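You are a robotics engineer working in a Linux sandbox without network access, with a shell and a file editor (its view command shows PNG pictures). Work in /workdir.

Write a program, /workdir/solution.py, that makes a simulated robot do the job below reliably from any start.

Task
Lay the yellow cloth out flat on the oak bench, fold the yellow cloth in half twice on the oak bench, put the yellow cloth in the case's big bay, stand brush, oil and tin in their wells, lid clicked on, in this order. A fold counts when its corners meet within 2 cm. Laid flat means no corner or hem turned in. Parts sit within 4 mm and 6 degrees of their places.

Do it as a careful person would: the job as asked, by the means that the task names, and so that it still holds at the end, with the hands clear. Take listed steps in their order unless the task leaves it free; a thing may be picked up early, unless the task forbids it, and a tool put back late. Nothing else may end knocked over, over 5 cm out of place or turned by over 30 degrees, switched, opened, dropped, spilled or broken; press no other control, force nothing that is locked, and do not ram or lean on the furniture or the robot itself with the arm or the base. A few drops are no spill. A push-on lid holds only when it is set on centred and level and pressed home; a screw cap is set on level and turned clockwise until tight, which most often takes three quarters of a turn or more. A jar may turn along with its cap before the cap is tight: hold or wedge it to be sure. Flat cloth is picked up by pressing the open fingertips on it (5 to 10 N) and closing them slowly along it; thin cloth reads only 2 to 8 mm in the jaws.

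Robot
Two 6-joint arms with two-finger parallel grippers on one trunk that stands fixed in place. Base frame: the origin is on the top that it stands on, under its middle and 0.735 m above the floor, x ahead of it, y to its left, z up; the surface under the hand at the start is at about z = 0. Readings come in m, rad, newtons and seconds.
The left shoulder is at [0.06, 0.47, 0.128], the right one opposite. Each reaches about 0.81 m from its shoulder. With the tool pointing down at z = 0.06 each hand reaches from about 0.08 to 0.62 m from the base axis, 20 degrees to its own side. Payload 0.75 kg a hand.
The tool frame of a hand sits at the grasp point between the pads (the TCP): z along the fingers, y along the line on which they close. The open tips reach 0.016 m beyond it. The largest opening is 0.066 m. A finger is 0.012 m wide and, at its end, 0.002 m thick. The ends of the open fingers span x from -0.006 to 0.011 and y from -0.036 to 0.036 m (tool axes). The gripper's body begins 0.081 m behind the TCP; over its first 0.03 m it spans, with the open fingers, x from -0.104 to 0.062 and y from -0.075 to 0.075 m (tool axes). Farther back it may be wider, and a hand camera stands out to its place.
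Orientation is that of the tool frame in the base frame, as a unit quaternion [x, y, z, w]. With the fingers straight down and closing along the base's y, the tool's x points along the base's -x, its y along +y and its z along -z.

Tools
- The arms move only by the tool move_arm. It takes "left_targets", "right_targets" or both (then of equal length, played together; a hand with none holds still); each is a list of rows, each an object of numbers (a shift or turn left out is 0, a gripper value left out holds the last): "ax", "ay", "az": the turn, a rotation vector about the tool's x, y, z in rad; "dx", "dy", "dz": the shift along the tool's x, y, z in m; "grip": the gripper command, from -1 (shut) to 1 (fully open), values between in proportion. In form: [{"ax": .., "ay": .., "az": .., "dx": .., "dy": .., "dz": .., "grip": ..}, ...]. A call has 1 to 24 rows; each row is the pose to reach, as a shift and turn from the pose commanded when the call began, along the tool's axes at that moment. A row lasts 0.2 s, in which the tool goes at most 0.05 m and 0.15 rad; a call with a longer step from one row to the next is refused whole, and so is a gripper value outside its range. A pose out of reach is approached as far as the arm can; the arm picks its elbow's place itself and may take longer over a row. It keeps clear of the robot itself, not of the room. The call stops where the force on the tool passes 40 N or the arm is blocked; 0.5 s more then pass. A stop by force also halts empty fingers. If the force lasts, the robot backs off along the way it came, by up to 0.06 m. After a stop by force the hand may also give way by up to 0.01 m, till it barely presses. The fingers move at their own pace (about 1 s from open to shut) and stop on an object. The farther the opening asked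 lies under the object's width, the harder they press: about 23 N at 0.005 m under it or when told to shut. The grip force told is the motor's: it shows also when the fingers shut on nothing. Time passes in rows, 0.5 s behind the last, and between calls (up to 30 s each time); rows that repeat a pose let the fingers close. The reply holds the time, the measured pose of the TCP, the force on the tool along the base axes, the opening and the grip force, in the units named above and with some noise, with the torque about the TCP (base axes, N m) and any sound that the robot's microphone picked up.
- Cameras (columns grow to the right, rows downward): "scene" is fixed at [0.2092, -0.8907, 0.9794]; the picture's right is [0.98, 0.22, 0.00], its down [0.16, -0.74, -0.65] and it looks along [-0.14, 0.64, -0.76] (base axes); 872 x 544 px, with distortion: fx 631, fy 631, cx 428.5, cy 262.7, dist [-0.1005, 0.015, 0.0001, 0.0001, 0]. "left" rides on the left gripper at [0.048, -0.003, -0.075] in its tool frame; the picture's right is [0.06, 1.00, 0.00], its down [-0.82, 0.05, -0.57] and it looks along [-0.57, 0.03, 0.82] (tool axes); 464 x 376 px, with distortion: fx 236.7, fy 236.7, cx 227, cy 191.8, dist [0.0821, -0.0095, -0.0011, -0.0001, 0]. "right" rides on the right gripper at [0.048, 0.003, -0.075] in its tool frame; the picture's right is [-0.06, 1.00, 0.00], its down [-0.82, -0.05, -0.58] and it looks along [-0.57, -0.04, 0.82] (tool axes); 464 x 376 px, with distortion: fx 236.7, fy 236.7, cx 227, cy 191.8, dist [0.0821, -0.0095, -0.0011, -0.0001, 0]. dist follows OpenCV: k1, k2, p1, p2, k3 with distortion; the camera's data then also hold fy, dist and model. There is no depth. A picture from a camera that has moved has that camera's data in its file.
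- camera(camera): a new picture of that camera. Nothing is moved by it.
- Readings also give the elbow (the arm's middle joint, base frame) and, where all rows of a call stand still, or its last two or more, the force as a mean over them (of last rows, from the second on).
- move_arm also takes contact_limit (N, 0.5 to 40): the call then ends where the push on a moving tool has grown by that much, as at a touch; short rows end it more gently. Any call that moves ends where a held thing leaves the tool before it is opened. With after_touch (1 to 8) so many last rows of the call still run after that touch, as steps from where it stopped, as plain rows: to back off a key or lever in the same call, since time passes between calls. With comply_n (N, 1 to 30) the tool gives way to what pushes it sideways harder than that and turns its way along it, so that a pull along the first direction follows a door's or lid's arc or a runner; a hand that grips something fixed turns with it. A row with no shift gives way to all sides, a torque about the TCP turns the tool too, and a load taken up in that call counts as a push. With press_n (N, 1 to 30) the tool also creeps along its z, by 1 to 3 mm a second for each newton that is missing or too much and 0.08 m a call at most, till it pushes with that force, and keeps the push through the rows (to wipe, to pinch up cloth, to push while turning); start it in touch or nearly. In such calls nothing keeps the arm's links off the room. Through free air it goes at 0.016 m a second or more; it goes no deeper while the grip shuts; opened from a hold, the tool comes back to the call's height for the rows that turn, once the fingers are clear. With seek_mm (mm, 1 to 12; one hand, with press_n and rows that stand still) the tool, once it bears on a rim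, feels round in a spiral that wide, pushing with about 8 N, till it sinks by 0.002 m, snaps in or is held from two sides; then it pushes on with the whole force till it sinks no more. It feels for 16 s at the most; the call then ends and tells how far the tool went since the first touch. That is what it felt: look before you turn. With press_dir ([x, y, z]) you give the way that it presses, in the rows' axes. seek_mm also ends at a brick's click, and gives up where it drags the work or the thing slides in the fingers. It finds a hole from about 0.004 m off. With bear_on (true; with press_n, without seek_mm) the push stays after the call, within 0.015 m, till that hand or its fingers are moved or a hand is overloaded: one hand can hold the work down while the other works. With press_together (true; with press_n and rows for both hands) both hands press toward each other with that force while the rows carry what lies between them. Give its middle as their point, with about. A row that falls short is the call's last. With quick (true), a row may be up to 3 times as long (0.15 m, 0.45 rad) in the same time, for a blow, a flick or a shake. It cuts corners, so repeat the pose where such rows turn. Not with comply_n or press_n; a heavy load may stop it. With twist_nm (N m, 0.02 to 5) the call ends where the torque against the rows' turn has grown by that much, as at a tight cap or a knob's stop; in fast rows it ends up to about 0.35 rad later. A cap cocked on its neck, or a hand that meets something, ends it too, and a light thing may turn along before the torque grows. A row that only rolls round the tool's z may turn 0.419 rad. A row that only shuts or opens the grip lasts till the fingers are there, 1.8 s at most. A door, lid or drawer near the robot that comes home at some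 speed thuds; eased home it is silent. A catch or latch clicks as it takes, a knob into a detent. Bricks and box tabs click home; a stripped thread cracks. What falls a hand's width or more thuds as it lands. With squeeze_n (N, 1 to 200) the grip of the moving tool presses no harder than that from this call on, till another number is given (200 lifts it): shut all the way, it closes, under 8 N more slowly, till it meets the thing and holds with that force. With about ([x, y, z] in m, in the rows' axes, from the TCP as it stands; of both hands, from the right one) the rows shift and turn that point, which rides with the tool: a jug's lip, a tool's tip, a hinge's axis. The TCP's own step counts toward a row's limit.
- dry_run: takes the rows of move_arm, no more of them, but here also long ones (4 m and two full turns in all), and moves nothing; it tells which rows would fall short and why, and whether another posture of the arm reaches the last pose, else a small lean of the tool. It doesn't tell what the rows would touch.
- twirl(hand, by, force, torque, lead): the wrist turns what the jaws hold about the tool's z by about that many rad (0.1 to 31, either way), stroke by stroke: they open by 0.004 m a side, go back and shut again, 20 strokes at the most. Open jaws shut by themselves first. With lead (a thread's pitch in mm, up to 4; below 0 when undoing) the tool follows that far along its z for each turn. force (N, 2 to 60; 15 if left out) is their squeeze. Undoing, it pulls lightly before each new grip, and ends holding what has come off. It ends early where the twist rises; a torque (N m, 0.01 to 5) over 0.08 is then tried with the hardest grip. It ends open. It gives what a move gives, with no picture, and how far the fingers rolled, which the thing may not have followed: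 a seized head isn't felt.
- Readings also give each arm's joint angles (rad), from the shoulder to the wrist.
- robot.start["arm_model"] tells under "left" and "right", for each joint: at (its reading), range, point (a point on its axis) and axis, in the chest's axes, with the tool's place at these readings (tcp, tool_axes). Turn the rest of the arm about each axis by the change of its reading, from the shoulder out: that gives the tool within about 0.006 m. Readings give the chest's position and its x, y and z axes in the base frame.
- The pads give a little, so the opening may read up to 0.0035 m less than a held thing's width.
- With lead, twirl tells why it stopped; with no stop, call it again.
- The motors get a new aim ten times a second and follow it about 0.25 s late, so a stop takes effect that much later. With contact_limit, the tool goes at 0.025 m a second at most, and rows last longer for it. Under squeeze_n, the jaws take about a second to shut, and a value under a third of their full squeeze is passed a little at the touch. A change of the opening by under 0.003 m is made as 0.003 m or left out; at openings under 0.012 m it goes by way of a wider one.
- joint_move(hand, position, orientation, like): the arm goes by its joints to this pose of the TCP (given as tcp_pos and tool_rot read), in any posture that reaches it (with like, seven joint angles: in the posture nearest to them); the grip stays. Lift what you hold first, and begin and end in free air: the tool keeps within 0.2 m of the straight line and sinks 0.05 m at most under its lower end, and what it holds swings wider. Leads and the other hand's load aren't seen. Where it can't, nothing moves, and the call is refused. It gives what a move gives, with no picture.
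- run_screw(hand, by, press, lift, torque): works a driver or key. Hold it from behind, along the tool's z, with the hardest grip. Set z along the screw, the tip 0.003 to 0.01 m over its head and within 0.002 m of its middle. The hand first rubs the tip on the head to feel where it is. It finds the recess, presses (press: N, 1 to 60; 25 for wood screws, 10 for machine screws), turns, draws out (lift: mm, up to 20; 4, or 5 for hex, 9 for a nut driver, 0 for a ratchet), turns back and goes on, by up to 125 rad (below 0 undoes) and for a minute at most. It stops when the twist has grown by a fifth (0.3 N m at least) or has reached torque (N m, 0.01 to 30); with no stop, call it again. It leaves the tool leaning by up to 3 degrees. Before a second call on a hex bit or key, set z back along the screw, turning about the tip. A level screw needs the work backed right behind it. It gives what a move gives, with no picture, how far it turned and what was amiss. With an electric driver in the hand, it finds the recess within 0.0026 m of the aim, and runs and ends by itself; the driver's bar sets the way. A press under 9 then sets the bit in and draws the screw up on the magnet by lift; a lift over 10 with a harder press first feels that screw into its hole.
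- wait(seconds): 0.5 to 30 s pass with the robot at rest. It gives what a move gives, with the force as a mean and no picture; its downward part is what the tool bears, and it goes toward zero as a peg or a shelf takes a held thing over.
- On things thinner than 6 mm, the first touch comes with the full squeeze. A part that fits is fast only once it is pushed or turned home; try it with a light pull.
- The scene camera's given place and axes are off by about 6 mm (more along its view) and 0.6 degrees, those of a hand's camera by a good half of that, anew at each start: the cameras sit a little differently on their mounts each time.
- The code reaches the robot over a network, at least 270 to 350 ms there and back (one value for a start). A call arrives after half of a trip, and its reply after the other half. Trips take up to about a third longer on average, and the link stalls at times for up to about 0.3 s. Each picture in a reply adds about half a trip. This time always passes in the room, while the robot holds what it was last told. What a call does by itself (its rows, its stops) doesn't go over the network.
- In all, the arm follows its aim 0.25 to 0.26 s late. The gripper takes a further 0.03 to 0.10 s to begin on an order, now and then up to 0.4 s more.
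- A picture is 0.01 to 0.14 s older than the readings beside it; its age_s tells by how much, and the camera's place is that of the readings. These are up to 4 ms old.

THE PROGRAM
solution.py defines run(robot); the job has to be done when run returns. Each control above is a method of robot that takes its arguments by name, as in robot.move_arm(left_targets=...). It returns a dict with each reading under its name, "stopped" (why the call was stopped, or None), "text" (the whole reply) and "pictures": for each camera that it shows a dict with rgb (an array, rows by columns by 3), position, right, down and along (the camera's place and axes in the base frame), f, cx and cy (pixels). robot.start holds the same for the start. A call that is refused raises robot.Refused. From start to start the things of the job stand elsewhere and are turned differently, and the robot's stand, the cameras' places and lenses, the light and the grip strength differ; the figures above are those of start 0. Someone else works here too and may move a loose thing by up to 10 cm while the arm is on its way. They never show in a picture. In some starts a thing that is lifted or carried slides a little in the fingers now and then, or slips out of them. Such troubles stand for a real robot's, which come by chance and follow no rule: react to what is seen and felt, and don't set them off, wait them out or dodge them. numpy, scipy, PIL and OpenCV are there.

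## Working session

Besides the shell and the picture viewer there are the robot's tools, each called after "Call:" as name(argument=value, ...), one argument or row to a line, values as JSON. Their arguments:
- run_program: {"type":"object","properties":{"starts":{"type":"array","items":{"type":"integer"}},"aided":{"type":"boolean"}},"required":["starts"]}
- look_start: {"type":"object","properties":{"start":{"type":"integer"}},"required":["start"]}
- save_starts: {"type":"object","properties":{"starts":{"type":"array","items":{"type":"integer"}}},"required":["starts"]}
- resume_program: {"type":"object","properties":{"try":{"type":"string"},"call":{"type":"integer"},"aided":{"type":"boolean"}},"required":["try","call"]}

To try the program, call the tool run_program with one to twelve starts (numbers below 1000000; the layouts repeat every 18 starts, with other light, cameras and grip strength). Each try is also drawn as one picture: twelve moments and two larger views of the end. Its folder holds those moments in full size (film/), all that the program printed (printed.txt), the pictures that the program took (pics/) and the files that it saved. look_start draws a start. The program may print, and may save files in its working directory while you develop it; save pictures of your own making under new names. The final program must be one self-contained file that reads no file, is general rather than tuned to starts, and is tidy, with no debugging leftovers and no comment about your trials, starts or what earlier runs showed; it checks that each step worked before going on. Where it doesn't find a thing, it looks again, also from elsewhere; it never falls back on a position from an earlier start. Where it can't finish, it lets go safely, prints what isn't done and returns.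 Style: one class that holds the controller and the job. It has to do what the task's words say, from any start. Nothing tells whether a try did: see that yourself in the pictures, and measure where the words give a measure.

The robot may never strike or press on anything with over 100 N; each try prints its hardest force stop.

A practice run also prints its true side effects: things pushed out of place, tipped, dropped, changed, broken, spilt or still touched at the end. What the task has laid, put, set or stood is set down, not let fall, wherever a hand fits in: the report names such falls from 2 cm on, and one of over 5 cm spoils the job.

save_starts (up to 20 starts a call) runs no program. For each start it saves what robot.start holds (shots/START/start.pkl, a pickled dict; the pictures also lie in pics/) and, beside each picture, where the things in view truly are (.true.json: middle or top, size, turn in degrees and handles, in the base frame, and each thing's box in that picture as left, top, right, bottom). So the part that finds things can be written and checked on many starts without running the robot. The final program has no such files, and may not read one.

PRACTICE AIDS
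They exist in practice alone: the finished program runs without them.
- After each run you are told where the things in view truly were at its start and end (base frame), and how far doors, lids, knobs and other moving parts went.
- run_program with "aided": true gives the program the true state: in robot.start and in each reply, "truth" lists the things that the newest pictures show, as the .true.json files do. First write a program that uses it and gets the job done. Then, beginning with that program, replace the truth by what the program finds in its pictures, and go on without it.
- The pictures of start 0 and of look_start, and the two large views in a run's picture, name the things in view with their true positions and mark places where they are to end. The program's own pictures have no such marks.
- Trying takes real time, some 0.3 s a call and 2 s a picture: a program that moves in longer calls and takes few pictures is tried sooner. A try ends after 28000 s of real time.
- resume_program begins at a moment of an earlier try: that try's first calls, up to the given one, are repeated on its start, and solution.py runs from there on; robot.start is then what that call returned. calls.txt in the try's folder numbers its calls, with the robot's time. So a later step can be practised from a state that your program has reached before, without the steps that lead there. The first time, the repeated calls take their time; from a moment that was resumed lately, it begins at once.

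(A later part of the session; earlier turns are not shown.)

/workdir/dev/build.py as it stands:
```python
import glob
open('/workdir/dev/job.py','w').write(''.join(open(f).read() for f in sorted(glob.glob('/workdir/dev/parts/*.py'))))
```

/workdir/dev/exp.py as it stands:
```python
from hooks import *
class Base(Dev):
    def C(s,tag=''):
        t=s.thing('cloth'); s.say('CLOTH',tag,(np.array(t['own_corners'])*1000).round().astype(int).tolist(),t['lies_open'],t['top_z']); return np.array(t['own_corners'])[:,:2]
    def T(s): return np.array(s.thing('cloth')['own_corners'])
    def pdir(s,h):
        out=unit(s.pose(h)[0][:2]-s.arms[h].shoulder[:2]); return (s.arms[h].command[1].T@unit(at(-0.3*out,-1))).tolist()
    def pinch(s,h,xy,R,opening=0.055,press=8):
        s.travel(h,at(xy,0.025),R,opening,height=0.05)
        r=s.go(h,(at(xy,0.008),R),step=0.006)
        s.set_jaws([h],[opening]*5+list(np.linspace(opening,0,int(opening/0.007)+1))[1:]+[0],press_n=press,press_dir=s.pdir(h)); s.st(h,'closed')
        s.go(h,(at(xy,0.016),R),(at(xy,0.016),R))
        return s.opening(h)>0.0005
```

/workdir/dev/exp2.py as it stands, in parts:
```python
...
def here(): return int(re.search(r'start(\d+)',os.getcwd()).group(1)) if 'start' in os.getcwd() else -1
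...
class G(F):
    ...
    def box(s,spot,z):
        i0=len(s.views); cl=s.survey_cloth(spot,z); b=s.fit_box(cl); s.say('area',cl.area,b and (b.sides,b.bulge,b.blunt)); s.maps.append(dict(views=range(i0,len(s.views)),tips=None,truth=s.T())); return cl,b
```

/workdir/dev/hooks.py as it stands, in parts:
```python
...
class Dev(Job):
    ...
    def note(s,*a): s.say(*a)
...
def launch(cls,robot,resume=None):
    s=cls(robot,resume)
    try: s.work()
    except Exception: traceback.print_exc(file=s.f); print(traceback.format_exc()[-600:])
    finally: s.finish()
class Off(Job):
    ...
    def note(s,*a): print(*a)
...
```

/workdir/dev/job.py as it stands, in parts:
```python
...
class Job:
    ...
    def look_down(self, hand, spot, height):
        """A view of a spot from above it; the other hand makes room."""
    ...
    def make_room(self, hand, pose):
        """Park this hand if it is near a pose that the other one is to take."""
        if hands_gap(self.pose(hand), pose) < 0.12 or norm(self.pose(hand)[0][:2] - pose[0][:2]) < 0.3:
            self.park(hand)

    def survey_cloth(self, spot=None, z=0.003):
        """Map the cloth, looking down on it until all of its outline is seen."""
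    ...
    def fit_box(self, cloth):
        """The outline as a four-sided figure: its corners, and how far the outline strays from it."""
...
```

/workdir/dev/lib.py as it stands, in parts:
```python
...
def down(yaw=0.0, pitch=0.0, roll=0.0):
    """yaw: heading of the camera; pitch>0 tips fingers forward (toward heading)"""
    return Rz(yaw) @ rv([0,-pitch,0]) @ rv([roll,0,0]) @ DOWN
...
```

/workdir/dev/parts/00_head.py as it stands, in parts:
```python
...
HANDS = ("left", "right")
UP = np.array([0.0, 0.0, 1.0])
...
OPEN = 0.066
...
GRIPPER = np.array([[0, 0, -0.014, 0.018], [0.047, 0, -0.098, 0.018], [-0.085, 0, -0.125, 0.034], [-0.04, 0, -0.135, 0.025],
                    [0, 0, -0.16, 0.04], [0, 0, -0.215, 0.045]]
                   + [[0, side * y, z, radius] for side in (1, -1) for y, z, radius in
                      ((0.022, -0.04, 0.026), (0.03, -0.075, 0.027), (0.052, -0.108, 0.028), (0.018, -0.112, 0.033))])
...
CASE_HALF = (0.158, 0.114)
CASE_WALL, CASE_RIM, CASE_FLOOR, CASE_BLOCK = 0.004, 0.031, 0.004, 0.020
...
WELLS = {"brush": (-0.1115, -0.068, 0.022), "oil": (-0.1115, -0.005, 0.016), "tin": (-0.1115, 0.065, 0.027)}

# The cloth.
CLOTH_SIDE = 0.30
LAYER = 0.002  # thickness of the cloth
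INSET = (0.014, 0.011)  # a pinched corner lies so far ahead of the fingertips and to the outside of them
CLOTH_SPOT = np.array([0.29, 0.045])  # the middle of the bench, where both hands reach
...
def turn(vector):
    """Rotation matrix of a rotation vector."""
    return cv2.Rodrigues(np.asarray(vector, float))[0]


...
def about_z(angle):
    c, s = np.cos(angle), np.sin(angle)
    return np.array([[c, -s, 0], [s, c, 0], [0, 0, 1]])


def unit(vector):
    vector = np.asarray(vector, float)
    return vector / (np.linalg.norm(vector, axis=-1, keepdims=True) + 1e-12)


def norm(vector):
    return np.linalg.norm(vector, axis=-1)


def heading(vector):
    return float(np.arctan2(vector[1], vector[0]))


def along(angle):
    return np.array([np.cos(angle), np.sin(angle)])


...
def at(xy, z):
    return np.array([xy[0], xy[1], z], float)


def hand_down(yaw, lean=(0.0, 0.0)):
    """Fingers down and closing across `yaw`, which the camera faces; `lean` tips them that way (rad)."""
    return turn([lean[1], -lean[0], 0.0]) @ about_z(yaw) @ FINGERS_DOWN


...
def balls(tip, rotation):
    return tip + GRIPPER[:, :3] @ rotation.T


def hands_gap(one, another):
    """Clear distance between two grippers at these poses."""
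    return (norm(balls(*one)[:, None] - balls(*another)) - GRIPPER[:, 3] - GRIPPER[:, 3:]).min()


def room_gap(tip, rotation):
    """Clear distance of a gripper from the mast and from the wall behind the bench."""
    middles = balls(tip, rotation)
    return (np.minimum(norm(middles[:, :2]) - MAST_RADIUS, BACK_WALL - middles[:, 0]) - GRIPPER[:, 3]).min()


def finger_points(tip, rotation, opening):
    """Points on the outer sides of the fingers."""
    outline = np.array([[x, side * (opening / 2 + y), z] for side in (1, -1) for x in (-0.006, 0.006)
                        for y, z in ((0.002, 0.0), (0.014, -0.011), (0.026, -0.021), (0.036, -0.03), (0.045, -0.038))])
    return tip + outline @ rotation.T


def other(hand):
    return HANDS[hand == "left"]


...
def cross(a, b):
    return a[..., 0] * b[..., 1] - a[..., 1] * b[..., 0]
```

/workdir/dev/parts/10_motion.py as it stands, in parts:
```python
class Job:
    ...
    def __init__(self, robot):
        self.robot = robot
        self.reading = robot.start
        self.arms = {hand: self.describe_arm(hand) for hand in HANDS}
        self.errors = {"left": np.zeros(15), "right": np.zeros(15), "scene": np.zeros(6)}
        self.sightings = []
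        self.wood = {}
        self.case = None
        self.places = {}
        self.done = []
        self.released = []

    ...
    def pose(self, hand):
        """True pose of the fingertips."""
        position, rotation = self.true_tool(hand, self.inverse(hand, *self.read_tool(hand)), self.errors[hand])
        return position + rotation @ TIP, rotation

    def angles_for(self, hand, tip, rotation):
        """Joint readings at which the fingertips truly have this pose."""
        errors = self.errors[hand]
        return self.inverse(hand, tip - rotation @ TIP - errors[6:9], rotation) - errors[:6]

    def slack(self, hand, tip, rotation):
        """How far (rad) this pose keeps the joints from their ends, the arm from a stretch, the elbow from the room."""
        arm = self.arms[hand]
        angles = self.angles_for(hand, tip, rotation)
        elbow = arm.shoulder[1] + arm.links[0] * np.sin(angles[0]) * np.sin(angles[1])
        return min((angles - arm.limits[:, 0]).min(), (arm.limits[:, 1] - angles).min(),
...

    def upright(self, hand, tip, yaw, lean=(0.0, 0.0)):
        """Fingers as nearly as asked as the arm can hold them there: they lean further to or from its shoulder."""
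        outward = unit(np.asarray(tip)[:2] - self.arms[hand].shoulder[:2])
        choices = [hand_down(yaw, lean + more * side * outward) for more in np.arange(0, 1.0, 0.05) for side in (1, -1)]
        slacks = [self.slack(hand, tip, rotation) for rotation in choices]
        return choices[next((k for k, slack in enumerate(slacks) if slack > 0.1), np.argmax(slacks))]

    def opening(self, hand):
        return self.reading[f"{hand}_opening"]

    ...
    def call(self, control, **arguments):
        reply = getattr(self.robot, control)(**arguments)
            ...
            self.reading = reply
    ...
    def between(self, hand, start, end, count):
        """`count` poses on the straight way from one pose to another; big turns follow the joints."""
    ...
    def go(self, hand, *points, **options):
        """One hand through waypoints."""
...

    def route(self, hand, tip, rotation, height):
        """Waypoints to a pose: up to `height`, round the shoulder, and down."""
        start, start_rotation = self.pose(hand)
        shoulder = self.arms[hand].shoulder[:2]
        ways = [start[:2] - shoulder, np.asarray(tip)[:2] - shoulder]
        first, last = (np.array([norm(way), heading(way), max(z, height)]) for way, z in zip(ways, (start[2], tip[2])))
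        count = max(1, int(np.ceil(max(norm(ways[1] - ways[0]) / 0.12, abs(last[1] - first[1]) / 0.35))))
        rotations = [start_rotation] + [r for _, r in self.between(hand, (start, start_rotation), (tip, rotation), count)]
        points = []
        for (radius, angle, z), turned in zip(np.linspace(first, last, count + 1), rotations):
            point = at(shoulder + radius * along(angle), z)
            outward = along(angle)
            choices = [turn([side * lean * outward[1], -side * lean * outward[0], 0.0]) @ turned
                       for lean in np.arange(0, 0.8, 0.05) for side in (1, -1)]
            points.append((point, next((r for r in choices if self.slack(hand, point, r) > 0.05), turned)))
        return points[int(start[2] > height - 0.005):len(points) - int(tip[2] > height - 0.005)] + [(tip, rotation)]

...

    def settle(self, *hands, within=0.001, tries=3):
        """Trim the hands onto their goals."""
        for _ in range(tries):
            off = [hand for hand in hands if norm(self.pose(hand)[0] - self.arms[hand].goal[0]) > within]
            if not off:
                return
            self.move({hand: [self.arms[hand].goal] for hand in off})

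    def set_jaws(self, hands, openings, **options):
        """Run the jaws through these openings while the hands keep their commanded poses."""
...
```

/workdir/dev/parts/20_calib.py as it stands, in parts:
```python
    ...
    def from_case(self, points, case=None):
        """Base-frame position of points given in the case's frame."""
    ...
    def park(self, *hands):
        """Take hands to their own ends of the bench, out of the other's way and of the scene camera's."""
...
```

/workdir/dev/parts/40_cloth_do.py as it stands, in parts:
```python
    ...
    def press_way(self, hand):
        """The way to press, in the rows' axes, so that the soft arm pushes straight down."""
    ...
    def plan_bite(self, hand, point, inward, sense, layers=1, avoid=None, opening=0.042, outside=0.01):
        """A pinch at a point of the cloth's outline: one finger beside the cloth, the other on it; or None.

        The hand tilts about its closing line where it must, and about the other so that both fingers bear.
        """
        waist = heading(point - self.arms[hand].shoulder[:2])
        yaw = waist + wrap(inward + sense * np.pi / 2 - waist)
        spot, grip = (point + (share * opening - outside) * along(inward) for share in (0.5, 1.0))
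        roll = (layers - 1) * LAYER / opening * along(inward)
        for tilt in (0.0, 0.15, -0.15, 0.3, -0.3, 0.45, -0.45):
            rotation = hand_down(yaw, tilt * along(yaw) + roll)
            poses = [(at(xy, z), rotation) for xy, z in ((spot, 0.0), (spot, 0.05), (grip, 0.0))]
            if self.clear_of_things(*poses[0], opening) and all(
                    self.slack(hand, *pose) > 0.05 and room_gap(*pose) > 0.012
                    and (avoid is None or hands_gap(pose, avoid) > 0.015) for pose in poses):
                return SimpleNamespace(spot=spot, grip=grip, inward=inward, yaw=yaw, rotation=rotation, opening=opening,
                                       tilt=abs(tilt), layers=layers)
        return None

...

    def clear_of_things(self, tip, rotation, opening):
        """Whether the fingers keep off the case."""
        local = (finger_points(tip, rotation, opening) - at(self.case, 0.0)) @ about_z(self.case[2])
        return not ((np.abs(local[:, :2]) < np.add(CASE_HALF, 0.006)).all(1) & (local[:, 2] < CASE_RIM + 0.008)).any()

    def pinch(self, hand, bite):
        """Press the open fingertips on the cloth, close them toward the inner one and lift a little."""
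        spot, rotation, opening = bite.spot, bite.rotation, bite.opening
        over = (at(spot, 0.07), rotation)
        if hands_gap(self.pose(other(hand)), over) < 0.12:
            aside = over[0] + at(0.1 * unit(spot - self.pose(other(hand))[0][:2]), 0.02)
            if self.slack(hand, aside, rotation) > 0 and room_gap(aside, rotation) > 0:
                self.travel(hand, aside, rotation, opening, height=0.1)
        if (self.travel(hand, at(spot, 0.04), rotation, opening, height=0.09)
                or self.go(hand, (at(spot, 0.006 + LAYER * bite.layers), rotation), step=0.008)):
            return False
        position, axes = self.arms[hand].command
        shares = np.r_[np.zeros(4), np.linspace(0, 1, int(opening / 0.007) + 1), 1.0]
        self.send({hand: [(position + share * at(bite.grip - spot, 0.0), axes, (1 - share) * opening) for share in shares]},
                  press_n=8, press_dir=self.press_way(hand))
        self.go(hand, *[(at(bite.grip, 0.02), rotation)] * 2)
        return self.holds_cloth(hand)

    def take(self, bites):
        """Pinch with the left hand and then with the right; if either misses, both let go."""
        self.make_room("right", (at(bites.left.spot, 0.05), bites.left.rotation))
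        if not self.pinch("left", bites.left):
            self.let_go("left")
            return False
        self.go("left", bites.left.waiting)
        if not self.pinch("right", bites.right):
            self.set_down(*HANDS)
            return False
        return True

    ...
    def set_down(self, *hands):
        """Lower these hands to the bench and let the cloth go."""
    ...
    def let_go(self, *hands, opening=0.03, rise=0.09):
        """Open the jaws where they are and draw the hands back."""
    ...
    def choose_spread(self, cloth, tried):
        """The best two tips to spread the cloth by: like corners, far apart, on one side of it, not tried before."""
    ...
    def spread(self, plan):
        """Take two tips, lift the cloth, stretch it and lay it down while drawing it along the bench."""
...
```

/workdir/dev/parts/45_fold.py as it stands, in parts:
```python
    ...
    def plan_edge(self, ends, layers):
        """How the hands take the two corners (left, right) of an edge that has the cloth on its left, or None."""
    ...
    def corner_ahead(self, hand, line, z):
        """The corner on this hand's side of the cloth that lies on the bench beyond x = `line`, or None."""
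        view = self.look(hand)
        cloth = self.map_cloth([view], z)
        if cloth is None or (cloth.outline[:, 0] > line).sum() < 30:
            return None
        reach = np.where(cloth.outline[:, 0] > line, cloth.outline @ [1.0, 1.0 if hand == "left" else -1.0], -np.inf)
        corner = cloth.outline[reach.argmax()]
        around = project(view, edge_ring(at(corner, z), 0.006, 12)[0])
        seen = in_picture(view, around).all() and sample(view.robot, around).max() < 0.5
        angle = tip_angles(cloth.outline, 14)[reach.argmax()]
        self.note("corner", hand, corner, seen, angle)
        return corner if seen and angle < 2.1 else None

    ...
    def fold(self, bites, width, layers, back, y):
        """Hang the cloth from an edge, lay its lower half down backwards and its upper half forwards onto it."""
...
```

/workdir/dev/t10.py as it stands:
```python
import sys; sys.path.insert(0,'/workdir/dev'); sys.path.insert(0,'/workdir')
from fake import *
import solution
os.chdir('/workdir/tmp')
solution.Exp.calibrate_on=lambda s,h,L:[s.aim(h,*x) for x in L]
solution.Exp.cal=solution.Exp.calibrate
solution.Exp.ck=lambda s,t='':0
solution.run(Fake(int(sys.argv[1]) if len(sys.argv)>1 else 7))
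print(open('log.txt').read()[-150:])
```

View /workdir/tmp/a.png

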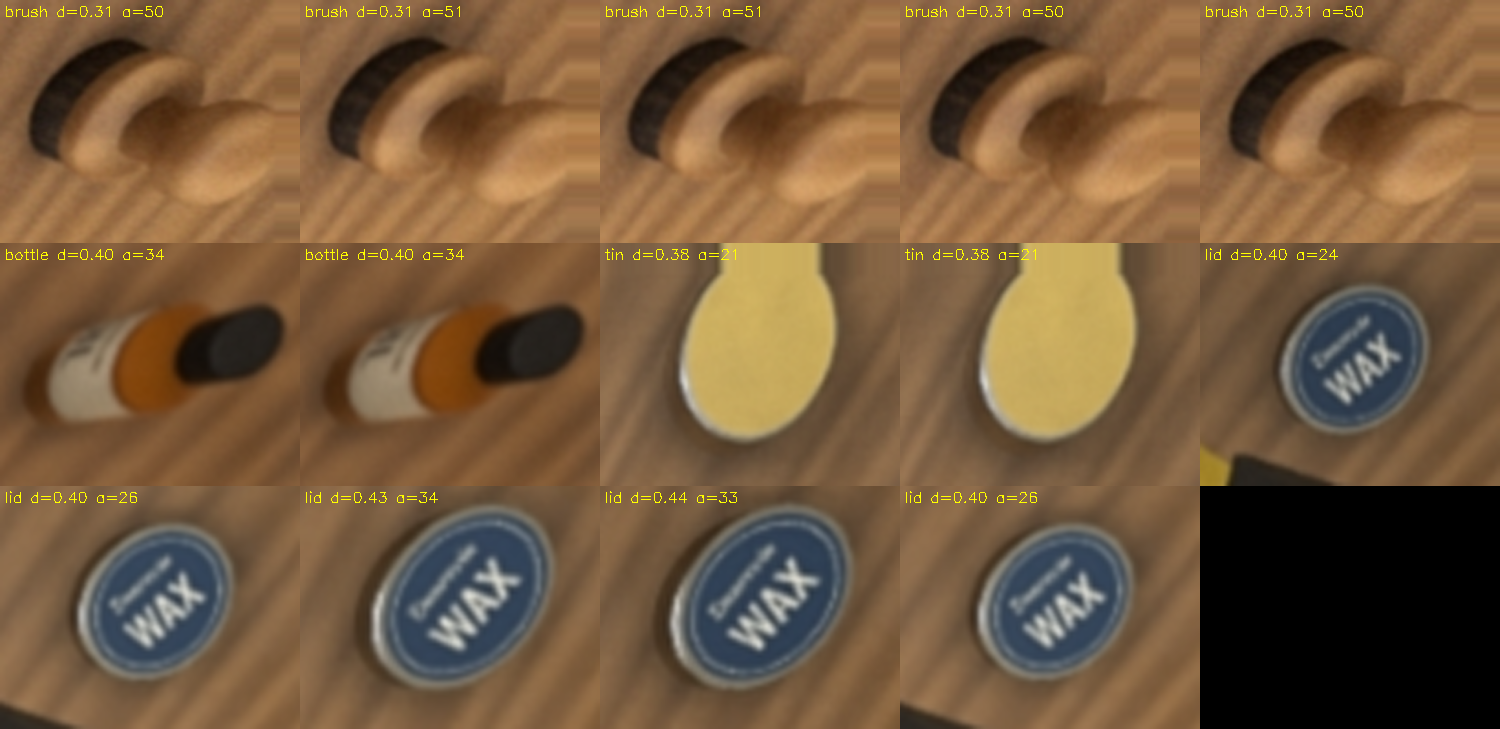

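```bash
cd /workdir; python3 - <<'E'
s=open('dev/parts/00_head.py').read()
s=s.replace('''# The cloth.''','''# The things: radius, height, and the height and width at which the fingertips take them.
THINGS = {"brush": SimpleNamespace(radius=0.021, height=0.064, hold=0.02, width=0.042),
          "oil": SimpleNamespace(radius=0.015, height=0.080, hold=0.03, width=0.030),
          "tin": SimpleNamespace(radius=0.026, height=0.025, hold=0.018, width=0.052),
          "lid": SimpleNamespace(radius=0.0285, height=0.012, hold=0.003, width=0.057)}

# The cloth.''')
open('dev/parts/00_head.py','w').write(s)
s=open('dev/parts/10_motion.py').read()
i=s.index('    def route('); j=s.index('    def settle(')
s=s[:i]+'''    def route(self, hand, start, end, height):
        """Waypoints from one pose to another: up to `height`, round the shoulder, and down."""
        shoulder = self.arms[hand].shoulder[:2]
        ways = [tip[:2] - shoulder for tip, _ in (start, end)]
        first, last = (np.array([norm(way), heading(way), max(tip[2], height)]) for way, (tip, _) in zip(ways, (start, end)))
        count = max(1, int(np.ceil(max(norm(ways[1] - ways[0]) / 0.12, abs(last[1] - first[1]) / 0.35))))
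        points = []
        for (radius, angle, z), (_, turned) in zip(np.linspace(first, last, count + 1),
                                                   [start] + self.between(hand, start, end, count)):
            point = at(shoulder + radius * along(angle), z)
            choices = (turn(side * lean * at(along(angle - np.pi / 2), 0.0)) @ turned
                       for lean in np.arange(0, 0.8, 0.05) for side in (1, -1))
            points.append((point, next((r for r in choices if self.slack(hand, point, r) > 0.05), turned)))
        return points[int(start[0][2] > height - 0.005):len(points) - int(end[0][2] > height - 0.005)] + [end]

    def things_gap(self, tip, rotation, opening, spare=None):
        """Clear distance of a gripper from the case and from the things on the bench, but for `spare`."""
        points = np.vstack([balls(tip, rotation)[1:], finger_points(tip, rotation, opening)])
        radii = np.r_[GRIPPER[1:, 3], np.zeros(len(points) - len(GRIPPER) + 1)]
        gaps = [np.maximum(norm(points[:, :2] - foot[:2]) - THINGS[name].radius, points[:, 2] - foot[2] - THINGS[name].height)
                for name, foot in self.feet.items() if name != spare]
        if self.case is not None:
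            local = np.abs((points - at(self.case, 0.0)) @ about_z(self.case[2]))
            outside = (local[:, :2] - CASE_HALF).max(1)
            gaps.append(np.minimum(np.maximum(np.abs(outside + CASE_WALL / 2) - CASE_WALL / 2, points[:, 2] - CASE_RIM),
                                   np.maximum(outside, points[:, 2] - CASE_FLOOR)))
        return (np.array(gaps) - radii).min(initial=1.0)

    def way_gap(self, hand, points):
        """Least clearance of a hand, once under way, along these waypoints."""
        there = self.pose(other(hand))
        poses = [self.pose(hand)]
        for point in points:
            poses += self.between(hand, poses[-1], point, 3)
        return min(min(hands_gap(pose, there) - 0.01, room_gap(*pose), self.things_gap(*pose, OPEN),
                       self.slack(hand, *pose) + 0.01) for pose in poses[1:])

    def travel(self, hand, tip, rotation, opening=None, height=0.14, **options):
        """One hand to a pose, over whatever stands on the bench and round the other hand."""
        start, end = self.pose(hand), (np.asarray(tip, float), rotation)
        way = self.route(hand, start, end, height)
        gap = self.way_gap(hand, way)
        wanted = min(0.012, self.way_gap(hand, [start]), hands_gap(end, self.pose(other(hand))) - 0.01,
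                     room_gap(*end), self.things_gap(*end, OPEN)) - 0.003
        for reach, rise, angle in product((0.07, 0.14), (0.02, 0.1), np.arange(8) * np.pi / 4):
            if gap >= wanted:
                break
            shift = at(reach * along(angle), rise)
            leave, arrive = (start[0] + shift, start[1]), (end[0] + shift, end[1])
            for detour in ([leave] + self.route(hand, leave, end, height), self.route(hand, start, arrive, height) + [end]):
                gap, way = max((gap, way), (self.way_gap(hand, detour), detour), key=lambda entry: entry[0])
        if gap < wanted:
            self.note("tight way", hand, gap, wanted)
        return self.go(hand, *[(*point, opening) for point in way], **options)

'''+s[j:]
s=s.replace('''        self.places = {}
''','''        self.places = {}
        self.feet = {}
''')
open('dev/parts/10_motion.py','w').write(s)
s=open('dev/parts/40_cloth_do.py').read()
i=s.index('    def clear_of_things('); j=s.index('    def pinch(')
s=s[:i]+s[j:]
s=s.replace("if self.clear_of_things(*poses[0], opening) and all(","if self.things_gap(*poses[0], opening) > 0.005 and all(")
i=s.index('        over = (at(spot, 0.07), rotation)'); j=s.index('        if (self.travel(hand, at(spot, 0.04)')
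s=s[:i]+s[j:]
s=s.replace('''            self.set_down(*HANDS)
            return False''','''            self.let_go("right")
            self.set_down("left")
            return False''')
s=s.replace("hands_gap(pose, avoid) > 0.015","hands_gap(pose, avoid) > 0.025")
open('dev/parts/40_cloth_do.py','w').write(s)
s=open('dev/parts/45_fold.py').read()
s=s.replace("angle < 2.1","angle < 2.5")
open('dev/parts/45_fold.py','w').write(s)
s=open('dev/parts/00_head.py').read()
s=s.replace("INSET = (0.014, 0.011)","INSET = (0.018, 0.011)")
open('dev/parts/00_head.py','w').write(s)
open('dev/parts/60_things_do.py','w').write('''    # ------------------------------------------------------------------ handling the things

    def plan_grasp(self, hand, name, goal, yaws=None):
        """The hand's rotations at a thing and at the goal for its foot, the thing staying upright; or None."""
        thing = THINGS[name]
        opening = min(OPEN, thing.width + 0.024)
        best = (0.0, None)
        for tilt in (0.0, 0.15, -0.15, 0.3, -0.3, 0.45, -0.45):
            choices = []
            for foot, jaws, allowed in ((self.feet[name], opening, None), (goal, thing.width + 0.008, yaws)):
                waist = heading(foot[:2] - self.arms[hand].shoulder[:2])
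                rated = []
                for yaw in waist + np.arange(-2.4, 2.41, 0.2) if allowed is None else allowed:
                    rotation = hand_down(yaw, tilt * along(yaw))
                    poses = [(foot + (thing.hold + z) * UP, rotation) for z in (0.0, thing.height - thing.hold + 0.06)]
                    if all(self.slack(hand, *pose) > 0.08 and room_gap(*pose) > 0.01 for pose in poses):
                        gap = self.things_gap(*poses[0], jaws, name)
                        rated.append((min(gap, 0.012) - 0.001 * abs(yaw - waist), rotation))
                choices.append(max(rated, key=lambda entry: entry[0], default=(-1.0, None)))
            rating = min(rating for rating, _ in choices) + 0.003 - 0.02 * abs(tilt)
            if rating > best[0] or (best[1] is None and rating > -0.01):
                best = (rating, SimpleNamespace(first=choices[0][1], last=choices[1][1], opening=opening))
            if best[0] > 0.008:
                break
        return best[1]

    def holds(self, hand, name):
        return abs(self.opening(hand) - THINGS[name].width + 0.0015) < 0.006

    def grasp(self, hand, name, plan):
        """Come down on a thing, looking at it twice on the way, and close the jaws on it."""
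        thing = THINGS[name]
        tip = self.feet[name] + (thing.height + 0.09) * UP
        self.make_room(other(hand), (tip, plan.first))
        self.travel(hand, tip, plan.first, OPEN)
        self.refine(hand, name)
        self.go(hand, (self.feet[name] + (thing.height + 0.02) * UP, plan.first))
        self.settle(hand)
        self.refine(hand, name)
        self.go(hand, *[(self.feet[name] + z * UP, plan.first, plan.opening) for z in (thing.height + 0.01, thing.hold)], step=0.015)
        self.settle(hand)
        self.st(hand, 'at grasp')
        self.set_jaws([hand], [0.0] * 3, squeeze_n=20)
        self.st(hand, 'closed')
        tip, rotation = self.pose(hand)
        self.held = rotation.T @ (self.feet.pop(name) - tip)
        return self.holds(hand, name)

    def carry(self, hand, name, foot, rotation, height):
        """Take the held thing to where its foot is at `foot`, keeping that at least `height` up on the way."""
        start = self.pose(hand)
        rise = -(start[1] @ self.held)[2]
        way = self.route(hand, start, (foot - rotation @ self.held, rotation), height + rise)
        self.go(hand, *way, step=0.03)
        return self.holds(hand, name)

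    def release(self, hand, name, foot):
        """Open the jaws a little and draw the hand up off the thing."""
        thing = THINGS[name]
        self.set_jaws([hand], [min(OPEN, thing.width + 0.009)] * 2, squeeze_n=200)
        tip, rotation = self.pose(hand)
        self.go(hand, (at(tip, foot[2] + thing.height + 0.025), rotation), step=0.015)
        self.feet[name] = foot

    def shift(self, hand, name, spot):
        """Stand a thing on another spot of the bench."""
        foot = at(spot, 0.0)
        plan = self.plan_grasp(hand, name, foot)
        self.grasp(hand, name, plan)
        self.carry(hand, name, foot + 0.01 * UP, plan.last, 0.1)
        self.tt(name, hand)
        self.pic(hand, 'held')
        self.go(hand, (foot - 0.001 * UP - plan.last @ self.held, plan.last), step=0.004, free=False)
        self.st(hand, 'down')
        self.tt(name, hand)
        self.release(hand, name, foot)
        self.tt(name, hand)

    def seat(self, name):
        """Put a thing from the bench into its well, or the lid onto the tin."""
        hand = "right"
        x, y, _ = WELLS["tin" if name == "lid" else name]
        rim, floor = (CASE_FLOOR + THINGS["tin"].height, 0.021) if name == "lid" else (CASE_BLOCK, CASE_FLOOR)
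        foot = self.from_case([x, y, floor])
        yaws = self.case[2] + (np.array([np.pi / 4, 3 * np.pi / 4, -np.pi / 4]) if name in ("tin", "lid") else np.array([np.pi / 2]))
        plan = self.plan_grasp(hand, name, foot, yaws)
        self.grasp(hand, name, plan)
        self.carry(hand, name, at(foot, rim + 0.03), plan.last, 0.055)
        self.settle(hand)
        self.pic(hand, 'over well')
        self.tt(name, hand, foot)
        self.go(hand, (at(foot, rim + 0.004) - plan.last @ self.held, plan.last), step=0.008)
        self.settle(hand, within=0.0006)
        self.st(hand, 'rim')
        self.tt(name, hand, foot)
        self.go(hand, (at(foot, rim - 0.005) - plan.last @ self.held, plan.last), step=0.003, free=False)
        self.st(hand, 'in')
        self.tt(name, hand, foot)
        tip, rotation = self.pose(hand)
        if (tip + rotation @ self.held)[2] > rim - 0.0025:
            self.set_jaws([hand], [0.0] * 3, press_n=8, seek_mm=5, press_dir=self.press_way(hand))
            self.st(hand, 'seek')
            self.tt(name, hand, foot)
        self.set_jaws([hand], [0.0] * 10, press_n=20 if name == "lid" else 4, press_dir=self.press_way(hand))
        self.st(hand, 'pressed')
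        self.tt(name, hand, foot)
        self.release(hand, name, foot)
        self.tt(name, hand, foot)
        self.go(hand, (self.pose(hand)[0] + 0.05 * UP, plan.last, OPEN))
        self.pic(hand, 'seated')

''')
E
cat >> dev/exp2.py <<'E'
FULL={'brush':'brush','oil':'bottle','tin':'wax tin','lid':'lid'}
class H(G):
    def tr(s,name):
        t=s.thing(FULL[name])
        if t: s.__dict__.setdefault('last',{})[name]=t
        return s.last[name]
    def tt(s,name,hand,goal=None):
        t=s.tr(name); f=at(t['centre'],t['foot_top_z'][0]); tip,R=s.pose(hand)
        s.say('   TRUE',name,(f*1e3).round(),'tilt',t['tilt'],'model-true',((tip+R@s.held-f)*1e3).round(1),'' if goal is None else ('true-goal',((f-goal)*1e3).round(1)))
    def refine(s,hand,name):
        s.pic(hand,name); t=s.tr(name); s.feet[name]=at(t['centre'],t['foot_top_z'][0])
    def true_feet(s):
        for n in THINGS: t=s.tr(n); s.feet[n]=at(t['centre'],0)
    def cloth_all(s):
        s.maps=[]; spot=None
        for it in range(6):
            i0=len(s.views); cl=s.survey_cloth(spot); b=s.fit_box(cl); s.C(); s.say('area',cl.area,b and (b.sides,b.bulge,b.blunt))
            flat=b and b.sides.min()>.29 and b.bulge<.012 and b.blunt.max()<.016 and cl.area>.089
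            if here()<0 and it==1: flat=True; b.tips=np.array([[.47,.18],[.47,-.12],[.17,-.12],[.17,.18]])
            plan=None if flat else s.choose_spread(cl,s.released)
            s.maps.append(dict(views=range(i0,len(s.views)),tips=plan and plan.tips,truth=s.T())); s.ck('survey')
            if not plan: break
            s.say('plan',plan.yaws,plan.side,plan.cost); s.spread(plan); spot=CLOTH_SPOT
        if not flat: return
        c=b.tips; ends=[c[np.argmax(c@[1,sg])] for sg in (1,-1)]
        if here()<0: s.corner_ahead=lambda h,l,z:np.array([l+.08,.22 if h=='left' else -.08])
        ok=s.fold(s.plan_edge(ends,1),0.30,1,0.14,0.07); s.gaps('fold1')
        cl,b=s.box(np.array([0.25,0.07]),0.005); s.ck('fold1')
        if not ok: return
        ends=[b.tips[np.argmax(b.tips@d)] for d in ([1,-1],[-1,-1])]
        if here()<0: ends=[np.array([.33,-.08]),np.array([.175,-.08])]; s.corner_ahead=lambda h,l,z:np.array([l+.08,.08 if h=='left' else -.07])
        s.say('ends',ends)
        ok=s.fold(s.plan_edge(ends,2),0.155,2,0.16,0.0); s.gaps('fold2')
        cl,b=s.box(np.array([0.28,0.0]),0.008); s.ck('fold2')
        if not ok: return
        ends=[b.tips[np.argmax(b.tips@d)] for d in ([1,1],[1,-1])]; m=(ends[0]+ends[1])/2; p=cl.outline[norm(cl.outline-m).argmin()]
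        bite=s.plan_bite('right',p,heading(ends[0]-ends[1])+np.pi/2,-1,4,opening=0.05); s.park('left')
        if s.pinch('right',bite):
            P=lambda x,y,z:(np.array([x,y,z]),s.upright('right',np.array([x,y,z]),np.pi/2))
            s.go('right',(at(bite.grip-[.03,0],.1),bite.rotation),P(.24,-.05,.22),P(.21,-.29,.22),step=0.025); s.call('wait',seconds=1.0); s.gaps('hang'); s.pic('scene')
            s.go('right',P(.21,-.29,.16),P(.27,-.29,.09),P(.33,-.29,.035),P(.345,-.29,.02),step=0.015); s.let_go('right'); s.gaps('bay')
            s.look_down('right',np.array([.287,-.29]),0.2); s.ck('bay')
E
cat > solution.py <<'E'
import sys; sys.path.insert(0,'/workdir/dev')
from exp2 import *
class Exp(H):
    def work(s):
        s.feet={}; [s.tr(n) for n in THINGS]; s.cal(); s.true_feet()
        if here() in (2,3,4,7,13,14,15,20) or here()<0: s.cloth_all()
        if here() in (2,3,4,7,13,14,15,20): return
        s.pic('scene'); s.look_down('left',np.array([.25,.3]),0.3); s.look_down('left',np.array([.1,.25]),0.3)
        cl=s.survey_cloth()
        cands=[np.array([x,y]) for x in np.arange(.13,.43,.02) for y in np.arange(-.11,.1,.02)]
        cands=[c for c in cands if max(norm(c-s.arms[h].shoulder[:2]) for h in HANDS)<.58 and cv2.pointPolygonTest(cl.outline.astype(np.float32),tuple(c),False)<0]
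        spot=max(cands,key=lambda c:min(norm(cl.outline-c).min(),*[norm(f[:2]-c)-.04 for f in s.feet.values()])); s.say('spot',spot,norm(cl.outline-spot).min())
        if here() in (1,6): THINGS['brush'].hold=.04; THINGS['brush'].width=.03
        for n in THINGS:
            s.say('=====',n); s.shift('left',n,spot); s.ck('shifted'); s.seat(n)
        s.park('right'); s.pic('scene')
def run(robot): launch(Exp,robot)
E
python3 dev/build.py; time python3 dev/t10.py; grep -v "stops so far\|! \[''\]\| pic " tmp/log.txt | cut -c1-150 | grep -i "tight\|Error\|line" | tail -30
```

```text
here) - 0.01, room_gap(*pose), self.things_gap(*pose, OPEN),
                   self.slack(hand, *pose) + 0.01) for pose in poses[1:])
  File "/workdir/dev/job.py", line 488, in <genexpr>
    return min(min(hands_gap(pose, there) - 0.01, room_gap(*pose), self.things_gap(*pose, OPEN),
                                                                   ~~~~~~~~~~~~~~~^^^^^^^^^^^^^
  File "/workdir/dev/job.py", line 480, in things_gap
    return (np.array(gaps) - radii).min(initial=1.0)
            ~~~~~~~~~~~~~~~^~~~~~~
ValueError: operands could not be broadcast together with shapes (0,) (33,) 

ii).min(initial=1.0)
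            ~~~~~~~~~~~~~~~^~~~~~~
ValueError: operands could not be broadcast together with shapes (0,) (33,) 
[2 t=0 rt=0] END

  File "/workdir/dev/hooks.py", line 62, in launch
  File "/workdir/solution.py", line 5, in work
  File "/workdir/dev/job.py", line 784, in calibrate
  File "/workdir/dev/job.py", line 813, in park
  File "/workdir/dev/job.py", line 495, in travel
  File "/workdir/dev/job.py", line 488, in way_gap
  File "/workdir/dev/job.py", line 488, in <genexpr>
  File "/workdir/dev/job.py", line 480, in things_gap
ValueError: operands could not be broadcast together with shapes (0,) (33,) 
real	0m0.499s
user	0m0.613s
sys	0m0.049s
```

```bash
cd /workdir; sed -i 's/return (np.array(gaps) - radii).min(initial=1.0)/return min(((gap - radii).min() for gap in gaps), default=1.0)/' dev/parts/10_motion.py
python3 dev/build.py; time python3 dev/t10.py; grep -v "stops so far\|! \[''\]\| pic " tmp/log.txt | cut -c1-150 | grep -i "tight\|Error\|line" | tail -30
```

```text
[244 t=398 rt=18] tight way right 0.0012343737166995352 0.009000000000000001
[290 t=476 rt=19] tight way right -0.14335631188532016 0.009000000000000001
[335 t=547 rt=19] tight way right -0.11838459547376785 0.009000000000000001Traceback (most recent call last):
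  File "/workdir/dev/t10.py", line 8, in <module>
    solution.run(Fake(int(sys.argv[1]) if len(sys.argv)>1 else 7))
    ~~~~~~~~~~~~^^^^^^^^^^^^^^^^^^^^^^^^^^^^^^^^^^^^^^^^^^^^^^^^^^
  File "/workdir/solution.py", line 17, in run
    def run(robot): launch(Exp,robot)
                    ~~~~~~^^^^^^^^^^^
  File "/workdir/dev/hooks.py", line 64, in launch
    finally: s.finish()
             ~~~~~~~~^^
  File "/workdir/dev/hooks.py", line 59, in finish
    pickle.dump(dict(views=s.views,state=d),open('log.pkl','wb')); s.say('END')
    ~~~~~~~~~~~^^^^^^^^^^^^^^^^^^^^^^^^^^^^^^^^^^^^^^^^^^^^^^^^^^
AttributeError: Can't get local object 'H.cloth_all.<locals>.<lambda>'

real	0m19.925s
user	0m19.475s
sys	0m0.674s
```

```bash
cd /workdir; sed -i 's/s.corner_ahead=lambda h,l,z/H.corner_ahead=lambda s,h,l,z/' dev/exp2.py
python3 - <<'E'
s=open('dev/parts/10_motion.py').read()
s=s.replace('''            self.note("tight way", hand, gap, wanted)
''','''            self.note("tight way", hand, round(gap, 3), start[0], end[0], np.min([[hands_gap(p, self.pose(other(hand))), room_gap(*p), self.things_gap(*p, OPEN), self.slack(hand, *p)] for p in way], axis=0), self.angles_for(hand, *start), self.angles_for(hand, *end))
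''')
open('dev/parts/10_motion.py','w').write(s)
E
python3 dev/build.py; python3 dev/t10.py; grep -v "stops so far\|! \[''\]\| pic " tmp/log.txt | cut -c1-350 | grep -i -B3 "tight\|Error\|line" | tail -30
```

```text
2 rt=21]   pic 69 scene - ([[0.174, 0.025, 0.001], [0.156, -0.068, 0.001], [0.34, -0.016, 0.001], [0.203, 0.177, 0.001]], 0.37)
[364 t=592 rt=21] END

[241 t=391 rt=19] down left [0.3729 0.0069 0.0336] off [ 1.8 -1.4  3.5] F [-0.7, -1.1, -0.8] open 0.002 0.1
[241 t=391 rt=19]    TRUE oil [242. 413.   0.] tilt 0 model-true [ 130.2 -405.     2.5] 
[243 t=394 rt=19]    TRUE oil [242. 413.   0.] tilt 0 model-true [ 131.9 -406.3   95.7] 
[244 t=398 rt=19] tight way right 0.001 [ 0.2172 -0.5043  0.1474] [0.37 0.01 0.17] [ 0.294   0.1245  0.0891 -0.0088] [-0.3829 -0.4491  2.1606  0.1389  1.4624 -1.9729] [ 0.9974  0.9855  0.2912  0.      1.7148 -0.    ]
--
[287 t=470 rt=20] down left [0.3715 0.0084 0.0206] off [ 1.5 -1.5  3.6] F [-0.7, -1.1, -0.8] open 0.002 0.1
[287 t=470 rt=20]    TRUE tin [245. 310.   0.] tilt 0 model-true [ 126.7 -301.9    2.6] 
[289 t=472 rt=20]    TRUE tin [245. 310.   0.] tilt 0 model-true [ 129.  -304.7   54.7] 
[290 t=476 rt=20] tight way right -0.143 [ 0.2218 -0.5493  0.164 ] [0.37  0.01  0.115] [ 0.3384  0.0485  0.09   -0.1534] [-0.5898 -0.3636  2.0534  0.1237  1.5092 -2.1724] [0.9938 1.1558 0.1466 0.     1.8392 2.3964]
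--
[332 t=540 rt=20] down left [0.3715 0.0085 0.0056] off [ 1.1 -0.9  3.1] F [-0.7, -1.1, -0.8] open 0.002 0.1
[332 t=540 rt=20]    TRUE lid [359. 243.   0.] tilt 0 model-true [  12.1 -233.9    2.1] 
[334 t=543 rt=20]    TRUE lid [359. 243.   0.] tilt 0 model-true [  14.2 -236.4   55.5] 
[335 t=547 rt=21] tight way right -0.118 [ 0.3074 -0.1568  0.1186] [0.37  0.01  0.102] [ 0.3231  0.121   0.09   -0.1284] [ 0.9015  0.3478  1.497  -0.0001  1.2549  0.1161] [0.993  1.1658 0.1716 0.     1.8042 0.9956]
```

```bash
cd /workdir; python3 - <<'E'
s=open('dev/parts/10_motion.py').read()
i=s.index('    def upright('); j=s.index('    def opening(')
s=s[:i]+'''    def reachable(self, hand, tip, rotation, margin=0.1):
        """This rotation, leant to or from the shoulder as far as the arm needs it to hold the fingertips there."""
        axis = np.cross(unit(at(np.asarray(tip)[:2] - self.arms[hand].shoulder[:2], 0.0)), UP)
        best = (-np.inf, rotation)
        for lean, side in product(np.arange(0, 1.0, 0.05), (1, -1)):
            leant = turn(side * lean * axis) @ rotation
            best = max(best, (self.slack(hand, tip, leant), leant), key=lambda entry: entry[0])
            if best[0] > margin:
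                break
        return best[1]

    def upright(self, hand, tip, yaw, lean=(0.0, 0.0)):
        """Fingers as nearly down as the arm can hold them there."""
        return self.reachable(hand, tip, hand_down(yaw, lean))

'''+s[j:]
s=s.replace('''            choices = (turn(side * lean * at(along(angle - np.pi / 2), 0.0)) @ turned
                       for lean in np.arange(0, 0.8, 0.05) for side in (1, -1))
            points.append((point, next((r for r in choices if self.slack(hand, point, r) > 0.05), turned)))
''','''            points.append((point, self.reachable(hand, point, turned, 0.05)))
''')
open('dev/parts/10_motion.py','w').write(s)
s=open('dev/parts/60_things_do.py').read()
s=s.replace('''        self.travel(hand, tip, plan.first, OPEN)''','''        self.travel(hand, tip, self.reachable(hand, tip, plan.first), OPEN)''')
s=s.replace("thing.height - thing.hold + 0.06","thing.height - thing.hold + 0.03")
open('dev/parts/60_things_do.py','w').write(s)
E
python3 dev/build.py; python3 dev/t10.py; grep -v "stops so far\|! \[''\]\| pic " tmp/log.txt | cut -c1-350 | grep -i  "tight\|Error\|line" | tail -30
```

```text
5 rt=16]   pic 69 scene - ([[0.174, 0.025, 0.001], [0.156, -0.068, 0.001], [0.34, -0.016, 0.001], [0.203, 0.177, 0.001]], 0.37)
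[364 t=595 rt=16] END
```

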